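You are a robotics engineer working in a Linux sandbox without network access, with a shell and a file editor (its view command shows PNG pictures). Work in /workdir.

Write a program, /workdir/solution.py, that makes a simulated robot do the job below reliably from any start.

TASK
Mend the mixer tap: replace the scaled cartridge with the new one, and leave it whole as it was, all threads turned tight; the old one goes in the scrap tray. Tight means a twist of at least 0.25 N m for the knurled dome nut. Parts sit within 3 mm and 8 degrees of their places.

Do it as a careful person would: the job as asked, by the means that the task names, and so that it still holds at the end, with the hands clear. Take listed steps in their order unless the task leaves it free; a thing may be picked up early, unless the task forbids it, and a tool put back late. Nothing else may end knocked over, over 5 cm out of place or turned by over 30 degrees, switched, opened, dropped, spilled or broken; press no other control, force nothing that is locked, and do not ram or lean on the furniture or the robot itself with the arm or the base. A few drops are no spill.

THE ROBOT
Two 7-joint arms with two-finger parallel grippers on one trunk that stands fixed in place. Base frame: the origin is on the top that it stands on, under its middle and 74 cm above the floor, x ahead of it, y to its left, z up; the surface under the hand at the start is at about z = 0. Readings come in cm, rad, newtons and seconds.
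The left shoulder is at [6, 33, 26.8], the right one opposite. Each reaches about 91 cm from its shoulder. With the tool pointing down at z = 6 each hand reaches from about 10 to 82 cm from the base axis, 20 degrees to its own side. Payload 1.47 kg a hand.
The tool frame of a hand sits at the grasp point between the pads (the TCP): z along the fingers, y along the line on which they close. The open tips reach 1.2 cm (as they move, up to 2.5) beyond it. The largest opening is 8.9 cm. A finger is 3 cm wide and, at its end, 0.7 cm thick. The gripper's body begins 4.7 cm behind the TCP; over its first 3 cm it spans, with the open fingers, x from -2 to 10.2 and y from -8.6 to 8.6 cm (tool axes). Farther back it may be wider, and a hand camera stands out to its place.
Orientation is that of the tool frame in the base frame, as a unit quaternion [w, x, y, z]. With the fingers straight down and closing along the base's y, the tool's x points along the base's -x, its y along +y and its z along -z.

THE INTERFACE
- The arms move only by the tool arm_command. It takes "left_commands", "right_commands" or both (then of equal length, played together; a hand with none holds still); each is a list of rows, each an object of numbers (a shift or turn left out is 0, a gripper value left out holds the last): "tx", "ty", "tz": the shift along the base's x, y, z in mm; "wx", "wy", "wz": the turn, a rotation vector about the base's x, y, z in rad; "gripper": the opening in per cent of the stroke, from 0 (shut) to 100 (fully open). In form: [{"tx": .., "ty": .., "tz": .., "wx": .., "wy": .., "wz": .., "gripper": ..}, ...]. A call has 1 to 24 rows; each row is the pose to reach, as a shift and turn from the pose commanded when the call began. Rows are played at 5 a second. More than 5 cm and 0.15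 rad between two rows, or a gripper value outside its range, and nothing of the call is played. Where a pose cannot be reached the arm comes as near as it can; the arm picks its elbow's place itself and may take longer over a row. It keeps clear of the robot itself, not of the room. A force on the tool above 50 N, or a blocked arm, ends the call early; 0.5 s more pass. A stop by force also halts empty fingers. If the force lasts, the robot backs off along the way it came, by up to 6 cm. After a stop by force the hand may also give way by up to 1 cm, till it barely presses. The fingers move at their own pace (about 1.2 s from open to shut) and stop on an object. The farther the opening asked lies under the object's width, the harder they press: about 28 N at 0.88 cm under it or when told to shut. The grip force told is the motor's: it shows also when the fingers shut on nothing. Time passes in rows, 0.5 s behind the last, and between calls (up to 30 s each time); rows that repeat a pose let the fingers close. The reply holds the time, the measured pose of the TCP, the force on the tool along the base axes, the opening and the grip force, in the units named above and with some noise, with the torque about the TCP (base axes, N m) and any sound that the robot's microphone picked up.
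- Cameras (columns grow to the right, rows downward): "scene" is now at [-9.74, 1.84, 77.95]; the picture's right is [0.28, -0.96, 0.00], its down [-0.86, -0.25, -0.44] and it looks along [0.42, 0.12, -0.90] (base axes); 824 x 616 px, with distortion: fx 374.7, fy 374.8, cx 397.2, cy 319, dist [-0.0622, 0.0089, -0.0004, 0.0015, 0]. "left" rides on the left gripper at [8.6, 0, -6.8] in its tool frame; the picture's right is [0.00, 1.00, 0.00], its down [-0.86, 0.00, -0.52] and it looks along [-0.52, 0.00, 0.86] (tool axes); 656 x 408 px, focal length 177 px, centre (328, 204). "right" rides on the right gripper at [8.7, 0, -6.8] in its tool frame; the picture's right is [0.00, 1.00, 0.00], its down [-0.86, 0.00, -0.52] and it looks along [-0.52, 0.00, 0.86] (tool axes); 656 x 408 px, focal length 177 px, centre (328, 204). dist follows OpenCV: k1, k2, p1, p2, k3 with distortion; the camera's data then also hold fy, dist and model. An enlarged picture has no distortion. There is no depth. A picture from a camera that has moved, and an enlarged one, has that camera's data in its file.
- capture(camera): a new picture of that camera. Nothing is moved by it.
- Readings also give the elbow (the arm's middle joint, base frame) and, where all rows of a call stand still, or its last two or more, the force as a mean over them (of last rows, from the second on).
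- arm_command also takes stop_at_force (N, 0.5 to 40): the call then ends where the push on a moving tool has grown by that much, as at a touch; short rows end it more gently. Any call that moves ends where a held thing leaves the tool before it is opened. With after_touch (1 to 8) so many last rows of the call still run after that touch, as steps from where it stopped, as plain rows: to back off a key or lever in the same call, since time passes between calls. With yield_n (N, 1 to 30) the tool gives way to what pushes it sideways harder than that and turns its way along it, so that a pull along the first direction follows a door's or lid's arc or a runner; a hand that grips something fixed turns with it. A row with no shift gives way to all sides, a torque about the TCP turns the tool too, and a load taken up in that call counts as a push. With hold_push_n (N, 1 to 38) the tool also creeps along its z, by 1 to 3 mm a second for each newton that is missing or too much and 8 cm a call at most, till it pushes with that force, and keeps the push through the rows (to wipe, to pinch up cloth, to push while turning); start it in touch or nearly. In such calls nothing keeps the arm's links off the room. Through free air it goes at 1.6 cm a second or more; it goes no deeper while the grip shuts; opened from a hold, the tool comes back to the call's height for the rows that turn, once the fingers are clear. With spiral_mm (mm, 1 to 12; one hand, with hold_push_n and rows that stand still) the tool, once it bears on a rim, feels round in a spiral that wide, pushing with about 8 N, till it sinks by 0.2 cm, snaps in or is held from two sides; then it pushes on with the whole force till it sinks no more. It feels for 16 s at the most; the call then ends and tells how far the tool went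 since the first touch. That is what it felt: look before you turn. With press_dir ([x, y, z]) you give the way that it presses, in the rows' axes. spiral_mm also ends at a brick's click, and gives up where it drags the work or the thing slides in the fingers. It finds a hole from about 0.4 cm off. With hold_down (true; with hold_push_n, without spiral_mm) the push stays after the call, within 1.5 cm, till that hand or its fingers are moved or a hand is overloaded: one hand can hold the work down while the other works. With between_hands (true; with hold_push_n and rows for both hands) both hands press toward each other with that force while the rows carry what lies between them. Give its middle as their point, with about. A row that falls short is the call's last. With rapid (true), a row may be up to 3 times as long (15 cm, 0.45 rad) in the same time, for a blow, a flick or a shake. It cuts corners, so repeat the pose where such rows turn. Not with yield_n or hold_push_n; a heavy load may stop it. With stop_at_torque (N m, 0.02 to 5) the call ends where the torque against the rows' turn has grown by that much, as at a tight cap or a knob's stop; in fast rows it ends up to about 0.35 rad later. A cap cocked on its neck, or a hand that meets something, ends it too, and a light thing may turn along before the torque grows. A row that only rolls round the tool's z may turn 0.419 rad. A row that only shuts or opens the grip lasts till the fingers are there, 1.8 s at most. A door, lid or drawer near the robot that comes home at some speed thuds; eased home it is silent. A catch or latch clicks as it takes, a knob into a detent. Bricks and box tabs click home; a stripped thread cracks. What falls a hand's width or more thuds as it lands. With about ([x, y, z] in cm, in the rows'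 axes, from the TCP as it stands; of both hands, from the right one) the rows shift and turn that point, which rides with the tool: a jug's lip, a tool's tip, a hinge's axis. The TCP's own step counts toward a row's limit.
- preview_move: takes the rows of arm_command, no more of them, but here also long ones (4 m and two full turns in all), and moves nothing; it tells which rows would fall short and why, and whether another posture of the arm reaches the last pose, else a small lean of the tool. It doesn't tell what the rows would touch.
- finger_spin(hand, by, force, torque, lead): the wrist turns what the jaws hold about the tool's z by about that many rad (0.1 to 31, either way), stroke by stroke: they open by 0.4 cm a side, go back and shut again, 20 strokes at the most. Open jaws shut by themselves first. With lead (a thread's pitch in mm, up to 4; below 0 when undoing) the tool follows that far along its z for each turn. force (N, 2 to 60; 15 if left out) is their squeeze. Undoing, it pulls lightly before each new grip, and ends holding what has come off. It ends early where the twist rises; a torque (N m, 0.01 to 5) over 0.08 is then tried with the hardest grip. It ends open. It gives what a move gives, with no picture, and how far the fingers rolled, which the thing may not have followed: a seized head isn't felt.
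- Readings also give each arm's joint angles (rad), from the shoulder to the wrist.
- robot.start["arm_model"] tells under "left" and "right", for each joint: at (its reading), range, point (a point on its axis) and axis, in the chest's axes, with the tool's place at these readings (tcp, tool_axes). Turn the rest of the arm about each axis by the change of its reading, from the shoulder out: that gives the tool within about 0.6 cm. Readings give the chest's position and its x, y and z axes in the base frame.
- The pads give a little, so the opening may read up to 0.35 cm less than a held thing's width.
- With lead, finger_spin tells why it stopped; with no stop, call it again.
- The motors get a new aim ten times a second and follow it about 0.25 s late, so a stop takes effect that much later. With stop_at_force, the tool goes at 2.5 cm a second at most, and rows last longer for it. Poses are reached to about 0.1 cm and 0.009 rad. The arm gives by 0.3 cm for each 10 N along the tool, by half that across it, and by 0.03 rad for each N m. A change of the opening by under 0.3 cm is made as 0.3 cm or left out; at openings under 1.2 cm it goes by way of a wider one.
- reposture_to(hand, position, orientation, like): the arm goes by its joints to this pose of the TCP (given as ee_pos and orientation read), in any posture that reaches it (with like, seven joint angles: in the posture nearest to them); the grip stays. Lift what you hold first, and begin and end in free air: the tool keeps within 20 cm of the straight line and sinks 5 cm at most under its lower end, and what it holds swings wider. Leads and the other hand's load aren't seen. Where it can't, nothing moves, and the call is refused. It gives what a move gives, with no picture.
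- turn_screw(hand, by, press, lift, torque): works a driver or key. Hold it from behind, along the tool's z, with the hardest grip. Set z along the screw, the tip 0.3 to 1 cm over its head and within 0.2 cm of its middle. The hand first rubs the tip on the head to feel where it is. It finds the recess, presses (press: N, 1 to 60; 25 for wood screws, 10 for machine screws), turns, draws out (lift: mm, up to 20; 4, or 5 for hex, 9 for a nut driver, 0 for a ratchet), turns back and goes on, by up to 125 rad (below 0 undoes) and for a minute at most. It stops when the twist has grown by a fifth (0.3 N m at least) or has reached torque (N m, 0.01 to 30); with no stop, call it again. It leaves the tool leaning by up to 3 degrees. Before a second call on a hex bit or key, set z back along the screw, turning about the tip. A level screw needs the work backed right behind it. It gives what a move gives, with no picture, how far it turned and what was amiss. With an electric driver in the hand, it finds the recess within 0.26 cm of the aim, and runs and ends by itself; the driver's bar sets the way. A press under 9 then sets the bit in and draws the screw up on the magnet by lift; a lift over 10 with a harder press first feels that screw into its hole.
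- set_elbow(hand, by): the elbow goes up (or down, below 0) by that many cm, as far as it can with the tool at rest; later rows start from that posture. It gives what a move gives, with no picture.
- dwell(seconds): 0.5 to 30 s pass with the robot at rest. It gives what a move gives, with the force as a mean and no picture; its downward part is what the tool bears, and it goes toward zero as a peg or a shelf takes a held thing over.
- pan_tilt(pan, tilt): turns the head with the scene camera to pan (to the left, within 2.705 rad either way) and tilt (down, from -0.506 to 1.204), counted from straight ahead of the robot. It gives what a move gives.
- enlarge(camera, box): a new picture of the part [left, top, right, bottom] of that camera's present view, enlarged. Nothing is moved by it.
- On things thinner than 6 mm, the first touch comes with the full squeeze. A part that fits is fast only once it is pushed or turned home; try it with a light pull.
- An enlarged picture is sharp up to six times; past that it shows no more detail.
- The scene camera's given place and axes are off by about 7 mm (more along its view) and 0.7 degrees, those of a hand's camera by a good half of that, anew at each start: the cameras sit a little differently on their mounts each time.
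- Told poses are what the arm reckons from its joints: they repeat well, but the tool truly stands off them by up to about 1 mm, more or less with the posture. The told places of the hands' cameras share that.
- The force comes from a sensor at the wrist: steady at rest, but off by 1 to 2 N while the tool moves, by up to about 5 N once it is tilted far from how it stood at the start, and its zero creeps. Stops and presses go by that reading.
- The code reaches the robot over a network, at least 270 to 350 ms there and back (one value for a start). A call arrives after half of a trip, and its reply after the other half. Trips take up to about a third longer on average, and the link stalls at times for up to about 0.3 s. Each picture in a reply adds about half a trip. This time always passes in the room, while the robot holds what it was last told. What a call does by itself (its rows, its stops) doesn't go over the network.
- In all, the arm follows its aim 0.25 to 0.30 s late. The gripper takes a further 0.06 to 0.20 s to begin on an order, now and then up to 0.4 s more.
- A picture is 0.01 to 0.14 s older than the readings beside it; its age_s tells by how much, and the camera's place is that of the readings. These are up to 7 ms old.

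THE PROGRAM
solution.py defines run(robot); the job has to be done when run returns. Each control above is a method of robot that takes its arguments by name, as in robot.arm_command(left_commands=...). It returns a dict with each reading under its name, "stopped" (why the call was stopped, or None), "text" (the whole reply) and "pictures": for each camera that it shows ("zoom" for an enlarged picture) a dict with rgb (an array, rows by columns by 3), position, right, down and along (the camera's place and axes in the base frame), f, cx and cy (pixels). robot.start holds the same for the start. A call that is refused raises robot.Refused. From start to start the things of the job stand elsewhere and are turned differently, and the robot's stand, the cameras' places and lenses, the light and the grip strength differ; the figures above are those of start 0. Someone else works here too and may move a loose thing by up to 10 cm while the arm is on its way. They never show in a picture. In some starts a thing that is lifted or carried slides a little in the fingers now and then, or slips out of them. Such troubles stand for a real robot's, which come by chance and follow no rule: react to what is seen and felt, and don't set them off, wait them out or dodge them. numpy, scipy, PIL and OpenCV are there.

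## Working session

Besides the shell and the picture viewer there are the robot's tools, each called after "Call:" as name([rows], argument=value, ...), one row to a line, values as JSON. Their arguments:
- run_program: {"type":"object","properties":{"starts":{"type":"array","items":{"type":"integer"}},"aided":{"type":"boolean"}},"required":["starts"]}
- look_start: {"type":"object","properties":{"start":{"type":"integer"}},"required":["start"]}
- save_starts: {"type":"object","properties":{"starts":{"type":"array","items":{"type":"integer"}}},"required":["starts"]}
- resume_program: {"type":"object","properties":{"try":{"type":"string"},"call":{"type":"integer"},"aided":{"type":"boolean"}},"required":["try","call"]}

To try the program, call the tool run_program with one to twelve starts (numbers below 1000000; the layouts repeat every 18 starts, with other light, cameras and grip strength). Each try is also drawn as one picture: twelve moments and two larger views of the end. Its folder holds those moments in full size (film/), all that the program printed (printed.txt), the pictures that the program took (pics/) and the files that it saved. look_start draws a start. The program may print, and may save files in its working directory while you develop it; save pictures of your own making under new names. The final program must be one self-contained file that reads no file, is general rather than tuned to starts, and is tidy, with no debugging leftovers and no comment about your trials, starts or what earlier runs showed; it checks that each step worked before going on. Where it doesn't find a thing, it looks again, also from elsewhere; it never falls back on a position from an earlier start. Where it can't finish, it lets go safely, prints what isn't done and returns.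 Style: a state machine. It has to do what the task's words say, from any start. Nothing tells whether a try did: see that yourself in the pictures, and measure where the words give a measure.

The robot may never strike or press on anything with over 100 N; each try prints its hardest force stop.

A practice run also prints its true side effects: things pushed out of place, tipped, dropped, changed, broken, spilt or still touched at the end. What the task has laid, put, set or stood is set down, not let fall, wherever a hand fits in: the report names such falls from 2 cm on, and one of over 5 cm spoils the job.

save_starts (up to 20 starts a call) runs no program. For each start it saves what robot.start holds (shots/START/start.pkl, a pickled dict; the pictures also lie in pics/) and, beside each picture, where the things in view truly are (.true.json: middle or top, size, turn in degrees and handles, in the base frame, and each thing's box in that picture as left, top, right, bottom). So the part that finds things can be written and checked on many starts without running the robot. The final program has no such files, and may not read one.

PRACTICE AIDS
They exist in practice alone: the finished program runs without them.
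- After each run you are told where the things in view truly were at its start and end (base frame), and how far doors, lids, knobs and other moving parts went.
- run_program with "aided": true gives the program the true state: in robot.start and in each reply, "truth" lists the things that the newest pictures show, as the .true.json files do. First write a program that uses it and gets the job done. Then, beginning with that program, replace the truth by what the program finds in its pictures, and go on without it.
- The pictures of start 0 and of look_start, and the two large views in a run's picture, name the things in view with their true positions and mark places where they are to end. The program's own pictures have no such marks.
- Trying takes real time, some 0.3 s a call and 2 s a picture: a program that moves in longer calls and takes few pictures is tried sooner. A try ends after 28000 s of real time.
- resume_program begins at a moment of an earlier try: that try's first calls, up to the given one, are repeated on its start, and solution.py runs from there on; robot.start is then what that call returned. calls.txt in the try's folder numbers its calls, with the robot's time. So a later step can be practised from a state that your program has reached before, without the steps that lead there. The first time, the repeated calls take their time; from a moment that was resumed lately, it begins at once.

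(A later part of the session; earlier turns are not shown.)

```bash
cd /workdir; cat src/a_geom.py src/b_arm.py
```

```text
"""Replace the cartridge of a mixer tap.

Lengths are in cm, angles in rad, forces in N. A pose is a 4 x 4 matrix in the
base frame. The origin of a part lies on its axis, at its foot; the spout of the
tap and the handle of the lever point along their -y.
"""
import heapq
import itertools
from collections import Counter
from contextlib import suppress
from functools import cached_property, lru_cache
from typing import NamedTuple

import cv2
import numpy as np
from scipy import ndimage
from scipy.optimize import least_squares
from scipy.spatial import ConvexHull
from scipy.spatial.transform import Rotation


class Setback(Exception):
    """A step did not work out; the job takes stock and tries again."""


class Impasse(Exception):
    """The job cannot go on."""


# ---------------------------------------------------------------- poses

def shift(x=0.0, y=0.0, z=0.0):
    pose = np.eye(4)
    pose[:3, 3] = x, y, z
    return pose


def turn(x=0.0, y=0.0, z=0.0):
    pose = np.eye(4)
    pose[:3, :3] = cv2.Rodrigues(np.array([x, y, z], float))[0]
    return pose


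def standing(x, y, z=0.0, yaw=0.0):
    return shift(x, y, z) @ turn(z=yaw)


def inverse(pose):
    return np.linalg.inv(pose)


def carry(pose, points):
    return np.asarray(points, float) @ pose[:3, :3].T + pose[:3, 3]


def place_of(pose):
    return pose[:3, 3].copy()


def rotvec_of(pose):
    return Rotation.from_matrix(pose[:3, :3]).as_rotvec()


def yaw_of(pose):
    return np.arctan2(pose[1, 0], pose[0, 0])


def tilt_of(pose):
    return np.arccos(np.clip(pose[2, 2], -1.0, 1.0))


def apart(a, b):
    """Distance and angle between two poses."""
    return np.linalg.norm(a[:3, 3] - b[:3, 3]), np.linalg.norm(rotvec_of(inverse(a) @ b))


def blend(a, b, share):
    pose = turn(*share * rotvec_of(b @ inverse(a))) @ a
    pose[:3, 3] = a[:3, 3] + share * (b[:3, 3] - a[:3, 3])
    return pose


def wrapped(angle, period=2 * np.pi):
    return (angle + period / 2) % period - period / 2


def unit(vectors):
    return vectors / np.maximum(np.linalg.norm(vectors, axis=-1, keepdims=True), 1e-9)


def straight(start, goal, step=3.0):
    """Poses on the way from one pose to another, short enough for rows."""
    distance, angle = apart(start, goal)
    count = int(max(1, np.ceil(distance / step - 0.01), np.ceil(angle / 0.13)))
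    return [blend(start, goal, (i + 1) / count) for i in range(count)]


def cheapest(options):
    """The choices of some (cost, choice) pairs in the order of their costs; a cost of None rules one out."""
    return [choice for _, choice in sorted((pair for pair in options if pair[0] is not None), key=lambda pair: pair[0])]


def cheapest_by_stages(options, *stages):
    """Like cheapest, with further costs of each choice that are worked out only as far as they matter."""
    heap = sorted((cost, number, 0, choice) for number, (cost, choice) in enumerate(options))
    while heap:
        cost, number, stage, choice = heapq.heappop(heap)
        if stage == len(stages):
            yield choice
        elif (more := stages[stage](choice)) is not None:
            heapq.heappush(heap, (cost + more, number, stage + 1, choice))


DOWN = turn(x=np.pi)


# ---------------------------------------------------------------- shapes

class Solid:
    """The convex hull of some points."""

    def __init__(self, points):
        self.corners = np.array(points, float)
        bounds = np.c_[np.r_[np.eye(3), -np.eye(3)], np.r_[-self.corners.max(0), self.corners.min(0)]]
        planes = np.unique(np.round(np.r_[ConvexHull(self.corners).equations, bounds], 5), axis=0)
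        self.normals, self.offsets = planes[:, :3], planes[:, 3]

    def distance(self, points):
        """A lower bound of the distance from the surface; below 0 inside."""
        return (points @ self.normals.T + self.offsets).max(-1)

    def entry(self, eye, points, skin=0.0):
        """The share of the way from the eye to each point at which the solid begins, else inf."""
        outside = self.normals @ eye + self.offsets + skin
        rate = (points - eye) @ self.normals.T
        share = -outside / np.where(np.abs(rate) < 1e-9, 1e-9, rate)
        enters = np.where(rate <= -1e-9, share, 0.0).max(1)
        leaves = np.where(rate > -1e-9, share, np.inf).min(1)
        return np.where(enters < leaves, enters, np.inf)


def circle(radius, z=0.0, count=32):
    angles = np.arange(count) * 2 * np.pi / count
    return np.c_[radius * np.cos(angles), radius * np.sin(angles), np.full(count, z)]


def lathe(*profile):
    return Solid(np.vstack([circle(radius, z) for radius, z in profile]))


def grid(xs, ys, zs):
    return np.array(list(itertools.product(xs, ys, zs)), float)


def block(xs, ys, zs):
    return Solid(grid(xs, ys, zs))


def beam(*sections):
    """A bar along y; each section is (y, half width, bottom, top)."""
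    return Solid([(x, y, z) for y, half, bottom, top in sections for x in (-half, half) for z in (bottom, top)])


def ring(radius, z, x=0.0, y=0.0, count=36):
    """A closed line whose sides touch a level circle."""
    corners = circle(radius / np.cos(np.pi / count), z, count) + [x, y, 0]
    return np.r_[corners, corners[:1]]


def frame_of(xs, ys, z):
    """A closed line round a level rectangle."""
    return [(xs[i], ys[j], z) for i, j in ((0, 0), (1, 0), (1, 1), (0, 1), (0, 0))]


class Shape:
    """A thing as solids, and what a camera sees of it: creases, round sides and spots of colour."""

    def __init__(self, solids, creases=(), barrels=(), spots=(), spacing=0.35, spot_depth=0.0):
        self.solids, self.barrels, self.spacing = list(solids), list(barrels), spacing
        self.creases, self.spots, self.spot_depth = list(creases), list(spots), spot_depth
        points, tangents = [np.zeros((0, 3))], [np.zeros((0, 3))]
        for line in self.creases:
            for a, b in zip(np.array(line[:-1], float), np.array(line[1:], float)):
                count = max(1, round(np.linalg.norm(b - a) / spacing))
                points.append(a + np.outer((np.arange(count) + 0.5) / count, b - a))
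                tangents.append(np.tile(unit(b - a), (count, 1)))
        self.points, self.tangents = np.vstack(points), np.vstack(tangents)
        self.corners = np.vstack([solid.corners for solid in self.solids])
        self.middle = (self.corners.min(0) + self.corners.max(0)) / 2
        self.radius = np.linalg.norm(self.corners - self.middle, axis=1).max()
        outline = np.r_[self.corners[::5], self.points[::6]]
        self.balls = np.c_[outline, np.zeros(len(outline))]

    def gap(self, points, radii, enough=6.0):
        """The least distance of some balls in the thing's own frame, as far as it is small."""
        near = np.linalg.norm(points - self.middle, axis=1) - radii < self.radius + enough
        if not near.any():
            return enough
        return min(enough, *((solid.distance(points[near]) - radii[near]).min() for solid in self.solids))

    def grounded(self, pose):
        """A pose moved so that the thing touches level ground, with its middle over the origin."""
        return shift(*-carry(pose, self.middle)[:2], -carry(pose, self.corners)[:, 2].min()) @ pose

    def hides(self, eye, points, depth=0.0):
        """Which points the thing hides from an eye, all in its own frame, if it is clear to some depth."""
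        return np.any([solid.entry(eye, points, skin=0.04 + depth) < 1 for solid in self.solids], axis=0)

    def seen_spots(self, eye):
        return [(colour, points[~self.hides(eye, points, self.spot_depth)]) for colour, points in self.spots]

    def edges(self, eye):
        """Points and directions of the edges that an eye sees, all in the thing's own frame."""
        points, tangents = [self.points], [self.tangents]
        away, bearing = np.hypot(*eye[:2]), np.arctan2(eye[1], eye[0])
        for (radius, low, high), side in itertools.product(self.barrels, (-1, 1)):
            if away > 1.1 * radius:
                angle = bearing + side * np.arccos(radius / away)
                heights = np.arange(low + self.spacing / 2, high, self.spacing)
                points.append(np.array([(radius * np.cos(angle), radius * np.sin(angle), z) for z in heights]))
                tangents.append(np.tile([0.0, 0.0, 1.0], (len(heights), 1)))
        points, tangents = np.vstack(points), np.vstack(tangents)
        seen = ~self.hides(eye, points)
        return points[seen], tangents[seen]


# ---------------------------------------------------------------- arms

STROKE = 8.9
ROLL_LIMIT = 2.75
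ROWS_PER_CALL = 20


def tip_reach(opening):
    """How far the finger tips stand beyond the TCP: they swing forward as they shut."""
    return np.sqrt(5.47 ** 2 - (3.5 - (STROKE - opening) / 2) ** 2) - 3.0


def finger_balls(opening):
    """The two fingers with their links as balls (x, y, z, radius) in the tool frame."""
    one = [(x * half, out, -back, radius)
           for half, out, back, radius in ((0.6, 0.35, 0.4, 0.4), (0.8, 0.4, 1.1, 0.45), (1.0, 0.4, 1.8, 0.45),
                                           (1.0, 0.6, 2.6, 0.65), (0.8, 0.9, 3.5, 0.9), (0.7, 1.2, 4.7, 1.1),
                                           (0.5, 2.6, 6.1, 1.5))
           for x in (-1, 0, 1)]
    one = np.array(one) + [0, opening / 2, tip_reach(opening), 0]
    return np.r_[one, one * [1, -1, 1, 1]]


PALM_BALLS = np.array([
    (0, -3.2, -7, 2.5), (0, 0, -7, 2.5), (0, 3.2, -7, 2.5), (0, -2.4, -11, 3.9), (0, 2.4, -11, 3.9),
    (0, -5.8, -14.5, 1.9), (0, 5.8, -14.5, 1.9), (0, 0, -15, 4.5), (0, 0, -20, 4.6), (0, 0, -25, 5.6),
    (8.7, 0, -6.9, 2.3), (6.7, 0, -9, 1.4), (4.8, 0, -11, 1.4), (-4.4, 0, -10.5, 3.0)])


def moved_balls(pose, balls):
    return np.c_[carry(pose, balls[:, :3]), balls[:, 3]]


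def ball_gap(some, others):
    return (np.linalg.norm(some[:, None, :3] - others[:, :3], axis=2) - some[:, 3:] - others[:, 3]).min()


def hand_balls(opening):
    return np.r_[finger_balls(opening), PALM_BALLS]


class Link:
    """Passes calls to the robot; keeps the newest readings, the sounds heard and the pictures that still hold."""

    def __init__(self, robot):
        self.robot, self.now = robot, robot.start
        self.pictures = dict(robot.start["pictures"])
        self.sounds = []

    def call(self, name, **arguments):
        try:
            reply = getattr(self.robot, name)(**arguments)
        except self.robot.Refused as refusal:
            raise Setback(f"{name} was refused: {refusal}") from refusal
        if name not in ("capture", "enlarge", "preview_move"):
            self.now, self.pictures = reply, {}
        self.sounds += [line for line in reply["text"].splitlines() if line.startswith("heard")]
        return reply

    def heard(self, sound):
        return any(sound in line for line in self.sounds)


class Arm:
    """One arm: its readings, its kinematics and its moves."""

    def __init__(self, link, side):
        self.link, self.side = link, side
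        model = link.now["arm_model"][side]
        chest = np.array(link.now["chest position"])
        self.rest = np.array(model["at"])
        self.limits = np.array(model["range"])
        self.axes = unit(np.array(model["axis"]))
        self.pivots = np.array(model["point"]) + chest
        self.rest_tool = self.pose
        self.shoulder = self.pivots[0]
        self.foot = np.c_[np.linspace(self.shoulder * [1, 1, 0], self.shoulder, 7), [6.6, 5.5, 5.3, 5.3, 5.5, 5.8, 5.8]]
        self.sense = np.sign(self.axes[0, 2])
        self.aim = self.pose
        self.held, self.hold = None, None

    def reading(self, name):
        return np.array(self.link.now[f"{self.side}_{name}"], float)

    @property
    def pose(self):
        pose = shift(*self.reading("ee_pos"))
        pose[:3, :3] = Rotation.from_quat(np.roll(self.reading("orientation"), -1)).as_matrix()
        return pose

    @property
    def opening(self):
        return float(self.reading("grip_width"))

    @property
    def force(self):
        return self.reading("ft_force")

    @property
    def load_pose(self):
        """Where the held part is."""
        return self.pose @ inverse(self.hold.tool)

    def polar(self, point):
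        """Distance and bearing of a point from the arm's foot."""
        x, y = np.asarray(point)[:2] - self.shoulder[:2]
        return np.hypot(x, y), np.arctan2(y, x)

    def roll(self, tool):
        """The wrist's roll from its middle, where the camera faces away from the arm's foot."""
        return wrapped(yaw_of(tool) - self.polar(tool[:3, 3] - 25 * tool[:3, 2])[1])

    def forward(self, joints):
        """The tool's pose and each joint's axis and pivot at these joint angles."""
        chain, axes, pivots = np.eye(4), [], []
        for axis, pivot, angle in zip(self.axes, self.pivots, joints - self.rest):
            axes.append(chain[:3, :3] @ axis)
            pivots.append(carry(chain, pivot))
            chain = chain @ shift(*pivot) @ turn(*axis * angle) @ shift(*-pivot)
        return chain @ self.rest_tool, np.array(axes), np.array(pivots)

    def posture(self, tool, swivel=0.0):
        """The joint angles that reach a pose with the elbow on top, or swivelled aside; or None."""
        upper, fore, bend, kink = 29.77, 35.12, 0.177, 0.223
        wrist = tool[:3, 3] - 24.7 * tool[:3, 2]
        reach, bearing = self.polar(wrist)
        out, up = reach - 7.6, wrist[2] - self.shoulder[2]
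        span = np.clip(np.hypot(out, up), 12.0, 64.0)
        lift = np.arctan2(out, up) - bend - np.arccos((upper ** 2 + span ** 2 - fore ** 2) / (2 * upper * span))
        elbow = np.pi + bend + kink - np.arccos((upper ** 2 + fore ** 2 - span ** 2) / (2 * upper * fore))
        joints = np.array([self.sense * bearing - swivel, lift, swivel, elbow, 0, np.pi - lift - elbow,
                           -self.sense * self.roll(tool)])
        free = [0, 1, 3, 4, 5, 6]
        for _ in range(20):
            pose, axes, pivots = self.forward(joints)
            miss = np.r_[tool[:3, 3] - pose[:3, 3], 20 * rotvec_of(tool @ inverse(pose))]
            if np.linalg.norm(miss) < 0.03:
                inside = (joints > self.limits[:, 0] + 0.05) & (joints < self.limits[:, 1] - 0.05)
                return joints if inside.all() and abs(joints[6]) < ROLL_LIMIT and joints[3] > 0.7 else None
            rates = np.c_[np.cross(axes, pose[:3, 3] - pivots), 20 * axes][free]
            step = np.linalg.solve(rates @ rates.T + 0.3 * np.eye(6), rates @ miss)
            joints[free] += step / max(1.0, np.abs(step).max() / 0.4)
        return None

    def link_balls(self, joints):
        """The upper arm and the forearm as balls; their housings stand out sideways at the joints."""
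        _, axes, pivots = self.forward(joints)
        upper = [pivots[1] + share * (pivots[2] - pivots[1]) + self.sense * inward * axes[1]
                 for share, inward in ((0, 0), (0, 7.5), (0.3, 7), (0.45, 2), (0.7, 0), (0.9, 0))]
        sleeve = pivots[4] - axes[4] * np.sign(axes[4] @ (pivots[4] - pivots[3])) * 20
        fore = [pivots[3] + share * (sleeve - pivots[3]) + self.sense * inward * axes[3]
                for share, inward in ((0, 1), (0, -6.5), (0.5, -6.5), (1, -6))] + list(np.linspace(sleeve, pivots[4], 4))
        centres = np.array(upper + fore + [pivots[5] + 5.5 * self.sense * axes[5]])
        return np.c_[centres, np.full(len(centres), 5.8)]

    @lru_cache(maxsize=8)
    def balls_at(self, opening, *joints):
        hand = moved_balls(self.forward(np.array(joints))[0], hand_balls(opening))
        return np.r_[self.foot, self.link_balls(np.array(joints)), hand]

    def balls(self):
        """The whole arm with its hand as it stands."""
        return self.balls_at(self.opening, *self.reading("joint angles"))

    def end_balls(self, opening):
        """The hand and its load in the tool frame."""
        load = [moved_balls(inverse(self.hold.tool), SHAPES[self.held].balls)] if self.held else []
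        return np.vstack([hand_balls(opening), *load])

    def rows(self, poses, opening=None):
        rows, turned = [], np.zeros(3)
        for pose in poses:
            short = rotvec_of(pose @ inverse(self.aim))
            turned = min((short + laps * 2 * np.pi * unit(short) for laps in (0, -1, 1)),
                         key=lambda way: np.linalg.norm(way - turned))
            step = np.r_[10 * (pose[:3, 3] - self.aim[:3, 3]), turned]
            rows.append(dict(zip(("tx", "ty", "tz", "wx", "wy", "wz"), step.tolist())))
            if opening is not None:
                rows[-1]["gripper"] = float(np.clip(100 * opening / STROKE, 0, 100))
        return {f"{self.side}_commands": rows}

    def can_follow(self, poses):
        """Asks the robot whether it can go through these poses without meeting itself."""
        chosen = np.unique(np.linspace(0, len(poses) - 1, 24).round().astype(int))
        reply = self.link.call("preview_move", **self.rows([poses[i] for i in chosen]))
        return "fall short" not in reply["text"]

    def play(self, poses, opening=None, **options):
        """Plays poses as rows; tells why the arm stopped early, or None."""
        for first in range(0, len(poses), ROWS_PER_CALL):
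            batch = poses[first:first + ROWS_PER_CALL]
            reply = self.link.call("arm_command", **self.rows(batch, opening), **options)
            stopped = reply["stopped"] or ("out of reach" if "out of reach" in reply["text"] else None)
            if stopped or "hold_push_n" in options:
                self.aim = self.pose
                return stopped
            self.aim = batch[-1]
        return None

    def line(self, goal, step=3.0, **options):
        """Moves the tool straight to a pose; tells why it stopped early, or None."""
        return self.play(straight(self.aim, goal, step), **options)

    def grip(self, opening):
        self.play([self.aim], opening)

    def force_at_rest(self):
        self.play([self.aim] * 3)
        return self.force

    def settle(self, slack, joints=None):
        """Takes a posture, the usual one if none is given, in steps so small that the tool strays by less than the slack."""
        now, joints = self.reading("joint angles"), self.posture(self.aim) if joints is None else joints
        if joints is None or (np.abs(joints - now).max() < 0.08 and np.allclose(self.pose, self.aim, atol=0.08)):
            return
        count = int(np.sqrt(apart(self.forward((now + joints) / 2)[0], self.aim)[0] / slack)) + 1
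        quaternion = np.roll(Rotation.from_matrix(self.aim[:3, :3]).as_quat(), 1)
        with suppress(Setback):
            for like in np.linspace(now, joints, count + 1)[1:] if count < 5 else []:
                self.link.call("reposture_to", hand=self.side, position=self.aim[:3, 3].tolist(),
                               orientation=quaternion.tolist(), like=like.tolist())
        if apart(self.pose, self.aim)[0] > 0.3:
            self.aim = self.pose
```

```bash
cd /workdir; cat src/c_parts.py src/d_vision.py
```

```text
# ---------------------------------------------------------------- the things of the job

PARTS = ("lever", "nut", "old", "new")
NAMES = {"lever": "lever", "nut": "dome nut", "old": "scaled cartridge", "new": "new cartridge",
         "whole": "tap", "tray": "scrap tray", "leaflet": "leaflet"}
SEAT_HEIGHT = {"lever": 12.4, "nut": 9.6, "old": 7.7, "new": 7.7}
CLEAR_HEIGHT = {"lever": 14.2, "nut": 14.2, "old": 10.7, "new": 10.7}
PLATE_TOP, TRAY_FLOOR = 1.0, 0.4


def tap_shape():
    bolts = [ring(0.41, 1.3, x, y, count=12) for x in (-5.6, 5.6) for y in (-4.6, 4.6)]
    spout = [(-1.5, -3, 7.35), (-1.5, -12.3, 7.45), (1.5, -12.3, 7.45), (1.5, -3, 7.35)]
    plate = np.r_[grid((-6, -4.3, 4.3, 6), (-3, -1, 1, 3), [1]), grid((-4, -2, 0, 2, 4), (-5, 5), [1])]
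    around = np.r_[grid((-8.5, 8.5), (-5, 0, 5), [0]), grid((-5, 0, 5), (-7.5, 7.5), [0])]
    return Shape([block((-7, 7), (-6, 6), (0, 1)), lathe((2.65, 1), (2.65, 9.5)), lathe((2.05, 9.5), (2.05, 10.7)),
                  beam((-2, 1.5, 5.2, 7.34), (-12.3, 1.5, 5.2, 7.45))],
                 bolts + [frame_of((-6.98, 6.98), (-5.98, 5.98), 0.97), spout, ring(2.65, 9.52), ring(2.04, 10.7)],
                 spots=[("navy", plate), ("green", around), ("bare", grid([0], np.arange(-11.5, -3.5), [7.45]))],
                 spacing=0.7)


def lever_shape():
    def on_handle(x, y, depth):
        return x, y, 2.56 - 0.1 * y - depth

    rims = [[on_handle(x, y, depth) for x, y in ((-1.04, -1.5), (-1.04, -8.7), (1.04, -8.7), (1.04, -1.5))]
            for depth in (0.08, 0.65)]
    dots = [ring(0.28, 2.6, x, 0.39, count=12) for x in (-0.39, 0.39)]
    faces = [on_handle(0, y, depth) for y in np.arange(-8, -2.0) for depth in (0, 0.7)]
    return Shape([lathe((1.89, 0), (1.89, 2.22), (1.69, 2.56)), beam((-0.95, 1.04, 2.0, 2.58), (-8.7, 1.04, 2.78, 3.35))],
                 [ring(1.69, 2.56), ring(1.89, 0, count=18)] + dots + rims, [(1.89, 0.3, 2.2)],
                 [("bare", np.r_[faces, circle(1.2, 2.56, 6), circle(1.3, 0, 6)])], 0.45)


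def nut_shape():
    return Shape([lathe((2.62, 0), (2.62, 1.75), (2.36, 2.3), (1.22, 2.56))],
                 [ring(1.22, 2.56), ring(2.36, 2.3, count=48), ring(2.62, 1.14), ring(2.62, 0), ring(2.1, 0)],
                 [(2.62, 0, 1.75)], [("bare", np.r_[circle(1.8, 2.44, 12), circle(2.35, 0, 12)])])


def cartridge_shape(body_colour, stem_colour):
    square = [(-0.5, -0.5), (0.5, -0.5), (0.5, 0.5), (-0.5, 0.5)]
    stem = [[(x, y, 4.25), (x, y, 6.3)] for x, y in square] + [frame_of((-0.35, 0.35), (-0.49, 0.49), 6.49)]
    lugs = [[(side * x, y, z) for x, y in ((1.73, -0.2), (2.0, -0.2), (2.0, 0.2), (1.73, 0.2))]
            for side in (-1, 1) for z in (2.46, 3.1)]
    lugs += [[(x, y, 2.46), (x, y, 3.1)] for x in (-2.0, 2.0) for y in (-0.2, 0.2)]
    body = np.r_[circle(1.45, 0.8, 10), circle(1.45, 1.8, 10), circle(1.45, 2.9, 8), circle(1.0, 0.28, 4)]
    top = np.r_[circle(0.86, 3.8, 6), circle(0.22, 5.5, 4), circle(0.1, 6.2, 3)]
    return Shape([lathe((1.73, 0), (1.73, 3.15)), lathe((1.14, 3.15), (1.14, 4.1), (1.04, 4.25)),
                  Solid(np.r_[grid((-0.5, 0.5), (-0.5, 0.5), (4.25, 6.3)), grid((-0.35, 0.35), (-0.49, 0.49), [6.49])]),
                  block((-2.0, 2.0), (-0.2, 0.2), (2.46, 3.1))],
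                 [ring(1.73, 0), ring(1.73, 3.15), ring(1.14, 3.15), ring(1.12, 4.18, count=24)] + stem + lugs,
                 [(1.73, 0, 3.15), (1.14, 3.15, 4.1)], [(body_colour, body), (stem_colour, top)],
                 spacing=0.25, spot_depth=0.28)


def tray_shape():
    around = np.r_[grid((-7.7, 7.7), (-4, 0, 4), [0]), grid((-4, 0, 4), (-6.7, 6.7), [0])]
    sides = [[(x, -4.3, 3), (x, 4.3, 3)] for x in (-6.5, 6.5)] + [[(-5.3, y, 3), (5.3, y, 3)] for y in (-5.5, 5.5)]
    walls = [block(xs, (-5.5, 5.5), (0, 3)) for xs in ((-6.5, -6), (6, 6.5))]
    walls += [block((-6.5, 6.5), ys, (0, 3)) for ys in ((-5.5, -5), (5, 5.5))]
    return Shape(walls + [block((-6.5, 6.5), (-5.5, 5.5), (0, TRAY_FLOOR))], sides,
                 spots=[("red", grid((-5.6, -2, 2, 5.6), (-4.6, -1.5, 1.5, 4.6), [3])), ("green", around)], spacing=0.8)


def leaflet_shape():
    def on_face(spots):
        return np.array([(u, -9.65 + 0.494 * v, 0.87 * v) for u, v in spots])

    border = on_face([(-21, 0), (21, 0), (21, 30.45), (-21, 30.45), (-21, 0)])
    paper = on_face([(u, v) for u in (-20, -7, 7, 20) for v in (1, 7, 13.5, 20, 26)] + [(0, 29), (10, 29), (19, 29)])
    print_ = on_face([(-17, 18), (-12, 18), (-4, 4), (1, 4), (9.5, 3.5), (9.5, 9.5), (13, 3.5), (13, 9.5)])
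    return Shape([Solid([(x, y, z) for x in (-21, 21) for y, z in ((-9.65, 0), (5.4, 26.5), (9.65, 0))])], [border],
                 spots=[("pale", paper), ("dark", print_), ("green", grid(np.arange(-20, 21, 5), [-12.5], [0]))],
                 spacing=2.0)


def whole_shape(tap, nut, lever):
    """The tap with its nut and lever on."""
    pieces = ((tap, shift()), (nut, shift(z=SEAT_HEIGHT["nut"])), (lever, shift(z=SEAT_HEIGHT["lever"])))
    return Shape([Solid(carry(pose, solid.corners)) for shape, pose in pieces for solid in shape.solids],
                 [carry(pose, line) for shape, pose in pieces for line in shape.creases], (),
                 [(colour, carry(pose, points)) for shape, pose in (pieces[0], pieces[2]) for colour, points in shape.spots])


def rests(shape, tilts, yaws):
    """The poses in which a thing may lie on level ground, with its middle over the origin."""
    return [shape.grounded(turn(z=yaw) @ tilt) for tilt in tilts for yaw in np.radians(yaws)]


SHAPES = {"tap": tap_shape(), "lever": lever_shape(), "nut": nut_shape(), "old": cartridge_shape("bare", "bare"),
          "new": cartridge_shape("blue", "pale"), "tray": tray_shape(), "leaflet": leaflet_shape()}
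SHAPES["whole"] = whole_shape(SHAPES["tap"], SHAPES["nut"], SHAPES["lever"])
ALL_ROUND = range(0, 360, 10)
UPRIGHT = {name: rests(SHAPES[name], [shift()], yaws) for name, yaws in (
    ("whole", ALL_ROUND), ("tray", range(0, 180, 10)), ("leaflet", range(-200, 21, 6)), ("lever", ALL_ROUND),
    ("nut", [0]), ("old", range(0, 180, 20)), ("new", range(0, 180, 20)))}
TOPPLED = {"lever": rests(SHAPES["lever"], [turn(x=0.098) @ turn(y=angle) for angle in (-np.pi / 2, np.pi / 2)]
                          + [turn(x=0.388), turn(x=-0.08) @ turn(y=np.pi)], ALL_ROUND),
           "nut": rests(SHAPES["nut"], [turn(x=np.pi)], [0]) + rests(SHAPES["nut"], [turn(x=np.pi / 2)], ALL_ROUND),
           "old": rests(SHAPES["old"], [turn(x=np.pi / 2)], ALL_ROUND),
           "new": rests(SHAPES["new"], [turn(x=np.pi / 2)], ALL_ROUND)}
RESTS = {name: poses + TOPPLED.get(name, []) for name, poses in UPRIGHT.items()}
ALIKE_TURNS = {name: np.radians(turns) for name, turns in (
    ("lever", [0]), ("nut", range(0, 360, 15)), ("old", [0, 180]), ("new", [0, 180]), ("tray", [0, 180]))}
PERIOD = {"lever": 2 * np.pi, "nut": 1e-3, "old": np.pi, "new": np.pi}
CAMERA_MAST = [block((-10, 8), (-2.5, 2.5), (7, 11)), lathe((5.5, 0), (5.5, 8)),
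               Solid(np.r_[circle(2.5, 10) - [3, 0, 0], circle(2.5, 45) - [11, 0, 0]])]


# ---------------------------------------------------------------- pictures

DIRECTIONS = 8


def ramp(values, zero, one):
    return np.clip((values - zero) / (one - zero), 0, 1)


def camera_pose(picture):
    pose = shift(*picture["position"])
    pose[:3, :3] = Rotation.from_matrix(np.c_[picture["right"], picture["down"], picture["along"]]).as_matrix()
    return pose


class View:
    """A picture with its camera."""

    def __init__(self, picture, correction=np.eye(4), told=None):
        self.rgb = picture["rgb"]
        self.told = camera_pose(picture) if told is None else told
        self.focal = np.array([picture["f"], picture.get("fy", picture["f"])], float)
        self.centre = np.array([picture["cx"], picture["cy"]]) - 0.5
        self.dist = np.array(picture.get("dist", np.zeros(5)), float)
        self.size = np.array(self.rgb.shape[1::-1])
        self.correct(correction)

    def correct(self, correction):
        """Moves the camera by what is known of the error of its mount."""
        self.camera = self.told @ correction
        self.eye = place_of(self.camera)

    def project(self, points):
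        local = (np.asarray(points, float) - self.eye) @ self.camera[:3, :3]
        flat = np.clip(local[..., :2] / np.maximum(local[..., 2:], 1e-3), -2.5, 2.5)
        square = flat[..., :1] ** 2 + flat[..., 1:] ** 2
        return self.centre + self.focal * flat * (1 + square * (self.dist[0] + square * self.dist[1]))

    def scale(self, point):
        """Pixels per cm at a point."""
        return self.focal[0] / max((point - self.eye) @ self.camera[:3, 2], 3.0)

    def shows(self, pixels, border=0):
        return ((pixels >= border) & (pixels <= self.size - 1 - border)).all(-1)

    def on_level(self, pixels, z):
        """Where the rays through some pixels meet a level plane."""
        seen = (np.asarray(pixels, float) - self.centre) / self.focal
        flat = seen
        for _ in range(5):
            square = (flat ** 2).sum(-1, keepdims=True)
            flat = seen / (1 + square * (self.dist[0] + square * self.dist[1]))
        rays = np.concatenate([flat, np.ones_like(flat[..., :1])], -1) @ self.camera[:3, :3].T
        return self.eye + rays * (z - self.eye[2]) / np.minimum(rays[..., 2:], -1e-3)

    def sample(self, image, pixels):
        """Values of an image of this view's size at some pixels."""
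        flat = np.asarray(pixels, np.float32).reshape(-1, 2)
        padded = np.r_[flat, np.zeros((-len(flat) % 512, 2), np.float32)].reshape(-1, 512, 2)
        values = cv2.remap(image, padded[..., 0], padded[..., 1], cv2.INTER_LINEAR, borderMode=cv2.BORDER_REPLICATE)
        return values.reshape((-1,) + image.shape[2:])[:len(flat)].reshape(np.shape(pixels)[:-1] + image.shape[2:])

    def normals(self, points, tangents):
        """The directions in the picture across some edges."""
        along = unit(self.project(points + 0.01 * tangents) - self.project(points))
        return along[:, ::-1] * [1, -1]

    @cached_property
    def colours(self):
        """How much each pixel has of each colour, with the green mat as the standard of light and tint."""
        red, green, blue = np.log(cv2.GaussianBlur(self.rgb, (0, 0), 0.8).astype(np.float32) + 6).transpose(2, 0, 1)
        leafy, warm = 2 * green - red - blue, red - blue
        mat = (leafy > 0.27) & (np.abs(warm) < 0.35)
        tint, level = (np.median(warm[mat]), np.median(green[mat])) if mat.mean() > 0.01 else (0.0, 4.6)
        warm, light = warm - tint, green - level
        grassy = ramp(leafy, 0.16, 0.28) * ramp(np.abs(warm), 0.4, 0.25)
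        ruddy = ramp(-leafy, 0.4, 0.7) * ramp(warm, 0.5, 0.8)
        navy = ramp(-warm, 0.08, 0.2) * ramp(-warm, 0.9, 0.7) * ramp(leafy, 0.25, 0.12) * ramp(light, 0.4, 0.1)
        ground = np.minimum(grassy + ruddy + navy, 1)
        return {"green": grassy, "red": ruddy, "navy": navy, "ground": ground, "bare": 1 - ground,
                "blue": ramp(-warm, 0.5, 0.8),
                "pale": ramp(np.abs(leafy), 0.22, 0.12) * ramp(np.abs(warm), 0.4, 0.25) * ramp(light, -0.3, 0.1),
                "dark": (1 - grassy) * ramp(light, 0.2, -0.2)}

    @cached_property
    def gradients(self):
        """The products of the picture's gradients, in units of a faint edge."""
        smooth = cv2.GaussianBlur(np.log(self.rgb.astype(np.float32) + 25), (0, 0), 1.0)
        across, down = cv2.Sobel(smooth, -1, 1, 0) / 8, cv2.Sobel(smooth, -1, 0, 1) / 8
        products = np.dstack([(across * across).sum(2), (across * down).sum(2), (down * down).sum(2)])
        return products / (0.02 + 2 * np.sqrt(np.median(products[..., 0] + products[..., 2]))) ** 2


def contrast(products, normals):
    """How clear an edge across some normals is, from 0 to 1."""
    x, y = normals[..., 0], normals[..., 1]
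    across = products[..., 0] * x * x + 2 * products[..., 1] * x * y + products[..., 2] * y * y
    along = products[..., 0] + products[..., 2] - across
    strength = np.maximum(np.sqrt(np.maximum(across, 0)) - 1.5 * np.sqrt(np.maximum(along, 0)), 0)
    return strength / (strength + 1)


def moved(pose, motion, frame):
    """A pose after a small shift and turn along the axes of a frame."""
    return frame @ shift(*motion[:3]) @ turn(*motion[3:]) @ inverse(frame) @ pose


class Trace:
    """The edges of a thing that a view should show, and what the picture has within some reach of them."""

    def __init__(self, view, shape, pose, hidden, reach):
        points, tangents = shape.edges(carry(inverse(pose), view.eye))
        placed = carry(pose, points)
        seen = view.shows(view.project(placed), 4) & ~hidden(view, placed)
        self.view, self.points = view, points[seen]
        self.pixels = view.project(placed[seen])
        self.normals = view.normals(placed[seen], tangents[seen] @ pose[:3, :3].T)
        self.scale = view.scale(carry(pose, shape.middle))
        self.noise = 2.0 + 0.03 * self.scale
        self.half = int(np.clip(np.ceil(2 * reach * self.scale), 6, 240))
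        self.ladder = 0.5 * np.arange(-self.half, self.half + 1)
        self.strength = np.zeros((0, len(self.ladder)))
        if seen.any():
            rungs = self.pixels[:, None] + self.ladder[:, None] * self.normals[:, None]
            self.strength = contrast(view.sample(view.gradients, rungs), self.normals[:, None])

    def offsets(self, pose):
        """How many pixels across themselves the edges move when the thing has another pose."""
        return ((self.view.project(carry(pose, self.points)) - self.pixels) * self.normals).sum(1)

    def agreement(self, offsets, slack):
        """The sum of the contrast met with each column of offsets."""
        width = max(1.0, 2 * slack * self.scale)
        near = ndimage.gaussian_filter1d(ndimage.maximum_filter1d(self.strength, 2 * int(width / 2) + 1), width / 2)
        rungs = np.clip(np.round(2 * offsets).astype(int) + self.half, 0, 2 * self.half)
        return np.take_along_axis(near, rungs, 1).sum(0)

    def nearest(self, offsets, slack):
        """The offsets and contrasts of the best edges near some offsets."""
        width = max(1.2, slack * self.scale)
        crests = np.where(self.strength >= ndimage.maximum_filter1d(self.strength, 3), self.strength, 0)
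        merit = crests * np.exp(-0.5 * ((self.ladder - offsets[:, None]) / width) ** 2)
        return self.ladder[merit.argmax(1)], merit.max(1)


class Fit:
    """The pose at which a shape's edges best match a view, and the share of them that is then met.

    The spread tells how far the first pose may be off, along and about the axes of a frame.
    """

    def __init__(self, shape, view, pose, spread, hidden, frame=None):
        frame = shift(*carry(pose, shape.middle)) if frame is None else frame
        spread = np.maximum(spread, 1e-4)
        prior, motion = np.diag(spread ** -2.0), np.zeros(6)
        draws = np.random.default_rng(0).normal(size=(6, 1500))
        reach = 2 * max(spread[:3].max(), spread[3:].max() * shape.radius, 0.05)
        while True:
            self.pose = moved(pose, motion, frame)
            trace = Trace(view, shape, self.pose, hidden, 1.5 * reach)
            self.count, self.support = len(trace.points), 0.0
            if self.count < 12:
                return
            if reach < 0.04:
                break
            rates = np.column_stack([trace.offsets(moved(pose, motion + step, frame)) / 1e-3
                                     for step in 1e-3 * np.eye(6)])
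            stiffness = rates.T @ rates / self.count / (trace.scale * reach / 2.5) ** 2
            steps = np.linalg.cholesky(np.linalg.inv(stiffness + prior)) @ draws
            merits = trace.agreement(rates @ steps, reach / 6) / self.count
            step = steps[:, np.argmax(merits - 0.002 * (((motion + steps.T) / spread) ** 2).sum(1))]
            for _ in range(2):
                targets, weights = trace.nearest(rates @ step, reach / 6)
                weighted = rates.T * (weights / trace.noise) ** 2
                step = np.linalg.solve(prior + weighted @ rates, weighted @ targets - prior @ motion)
            motion, reach = motion + step, reach / 2.5
        self.support = float(ramp(trace.nearest(np.zeros(self.count), 0.05)[1], 0.2, 0.5).mean())


def best_fit(shape, view, starts, spreads, hidden, merit, frame=None):
    """The best fit from some starts with the first spread, or with a wider one where that is clearly better."""
    best = max((Fit(shape, view, start, spreads[0], hidden, frame) for start in starts), key=merit)
    for spread in spreads[1:]:
        freer = Fit(shape, view, best.pose, spread, hidden, frame)
        if merit(freer) > merit(best) + 0.06:
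            best = freer
    return best


class Search:
    """Tries a shape at many places and turns in one view, by its colours and edges."""

    def __init__(self, view, shape, hidden):
        self.view, self.shape = view, shape
        columns, rows = np.meshgrid(*(np.arange(1.5, size, 4) for size in view.size))
        covered = hidden(view, view.on_level(np.c_[columns.ravel(), rows.ravel()], 1.5)).reshape(rows.shape)
        self.open = cv2.resize(1 - covered.astype(np.float32), tuple(view.size))
        self.open[[0, -1]] = self.open[:, [0, -1]] = 0
        self.colours = {colour: share * self.open for colour, share in view.colours.items()}
        angles = np.arange(DIRECTIONS) * np.pi / DIRECTIONS
        self.edges = np.float32([contrast(view.gradients, normal) for normal in np.c_[np.cos(angles), np.sin(angles)]])

    def guesses(self, rests, places, step, count):
        """The most likely poses on some places that lie a step apart, as (score, pose)."""
        view, shape = self.view, self.shape
        span, height = 0.5 * shape.radius, min(0.5 * shape.middle[2], 2.0)
        inside, outside = (view.sample(self.colours[shape.spots[0][0]], view.project(places[:, None] + probes))
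                           for probes in (grid(*[np.linspace(-span, span, 5)] * 2, [height]),
                                          circle(shape.radius + 1.5, height, 16)))
        votes = inside.mean(1) * (1 - outside.mean(1)) ** 4
        found = []
        while len(found) < count and votes.max(initial=0) > 0.03:
            distances = np.linalg.norm(places - places[votes.argmax()], axis=1)
            found.append(self.best_in(rests, places[distances < 0.6 * shape.radius + 1.0], step)[0])
            votes[distances < 0.6 * shape.radius + 0.5] = 0
        return found

    def best_in(self, rests, places, step):
        """The best (score, pose) on some close places for each way of lying, the best first."""
        centre = places.mean(0)
        scale = self.view.scale(centre + self.shape.middle * [0, 0, 1])
        width = 2 * int(np.clip(round(0.6 * step * scale), 1, 30)) + 1
        edges = np.array([cv2.dilate(each, np.ones((width, width), np.uint8)) * self.open for each in self.edges])
        found = []
        for rest in rests:
            pose, shifts = shift(*centre) @ rest, places - centre
            scores = self.outline(pose, shifts, edges) * self.tint(pose, shifts)
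            found.append((scores.max(), shift(*places[scores.argmax()]) @ rest))
        kinds = {}
        for score, pose in sorted(found, key=lambda guess: -guess[0]):
            kinds.setdefault(round(2 * tilt_of(pose)), (score, pose))
        return list(kinds.values())

    def mean(self, images, points, shifts, layers=0):
        """The mean of some images at some points, for each shift of them; it counts less where much is hidden."""
        columns, rows = np.clip(self.view.project(shifts[:, None] + points) + 0.5, 0, self.view.size - 1).astype(int).T
        return images[layers, rows, columns].sum(0) / np.maximum(self.open[rows, columns].sum(0), 0.6 * len(points))

    def outline(self, pose, shifts, edges):
        """How well some edge images agree with the shape at some shifts from a pose, from 0 to 1."""
        points, tangents = self.shape.edges(carry(inverse(pose), self.view.eye))
        if len(points) < 8:
            return np.zeros(len(shifts))
        chosen = np.linspace(0, len(points) - 1, min(len(points), 70)).astype(int)
        points = carry(pose, points[chosen])
        normals = self.view.normals(points, tangents[chosen] @ pose[:3, :3].T)
        layers = np.round(np.arctan2(normals[:, 1], normals[:, 0]) / np.pi * DIRECTIONS).astype(int) % DIRECTIONS
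        return self.mean(edges, points, shifts, layers[:, None])

    def tint(self, pose, shifts=np.zeros((1, 3))):
        """How well the colours agree with the shape at some shifts from a pose, from 0 to 1."""
        eye = carry(inverse(pose), self.view.eye)
        spots = [(colour, carry(pose, each)) for colour, each in self.shape.seen_spots(eye)]
        if not len(spots[0][1]):
            return np.zeros(len(shifts))
        if all(colour != "green" for colour, _ in spots):
            spots.append(("ground", self.around(pose)))
        shares = np.array([self.mean(self.colours[colour][None], each, shifts) for colour, each in spots if len(each)])
        return np.sqrt(shares.mean(0) * (0.2 + 0.8 * shares.min(0)))

    def around(self, pose):
        """Points on the ground that are seen just outside the shape."""
        pixels = self.view.project(carry(pose, self.shape.corners))
        outward = circle(1.0, count=14)[:, :2]
        rim = pixels[(pixels @ outward.T).argmax(0)] + 0.8 * self.view.scale(place_of(pose)) * outward
        return self.view.on_level(rim, 0.0)


class Mat:
    """A map of where the table's green mat has been seen."""

    CELL, LOW, HIGH = 0.5, np.array([-20.0, -95.0]), np.array([100.0, 95.0])

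    def __init__(self):
        xs, ys = (np.arange(low, high, self.CELL) for low, high in zip(self.LOW, self.HIGH))
        self.points = grid(xs, ys, [0]).reshape(len(xs), len(ys), 3)
        self.seen = np.zeros(self.points.shape[:2], bool)
        self.depth = np.zeros(self.seen.shape)
        bearings = np.radians(np.arange(-45, 46, 15))
        self.ahead = np.c_[np.cos(bearings), np.sin(bearings), 0 * bearings]
        self.limits = np.zeros(len(bearings))

    def add(self, view):
        pixels = view.project(self.points)
        green = (view.sample(view.colours["green"], pixels) > 0.9) & view.shows(pixels, 3)
        self.seen |= ndimage.binary_opening(green, iterations=4)
        labels, count = ndimage.label(self.seen)
        if count:
            table = labels == 1 + np.argmax(np.bincount(labels.ravel())[1:])
            self.limits = (self.points[table] @ self.ahead.T).max(0)
            hull = cv2.convexHull(np.argwhere(table)[:, ::-1].astype(np.int32))
            inside = cv2.fillConvexPoly(np.zeros(table.shape, np.uint8), hull, 1)
            self.depth = ndimage.distance_transform_edt(np.pad(inside, 1))[1:-1, 1:-1] * self.CELL

    def room_ahead(self, points):
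        """How far points lie before the mat's far edge, where a wall may stand."""
        return (self.limits - points @ self.ahead.T).min(1)

    def margin(self, points):
        """How far points lie inside the mat's edge."""
        cells = np.clip(np.round((points[..., :2] - self.LOW) / self.CELL), 0, np.array(self.depth.shape) - 1).astype(int)
        return self.depth[cells[..., 0], cells[..., 1]]

    def places(self, step, centre=(0, 0), radius=np.inf):
        """Points on the mat, a step apart."""
        every = max(1, round(step / self.CELL))
        points = self.points[::every, ::every][self.depth[::every, ::every] > 0]
        return points[np.linalg.norm(points[:, :2] - np.asarray(centre)[:2], axis=1) < radius]
```

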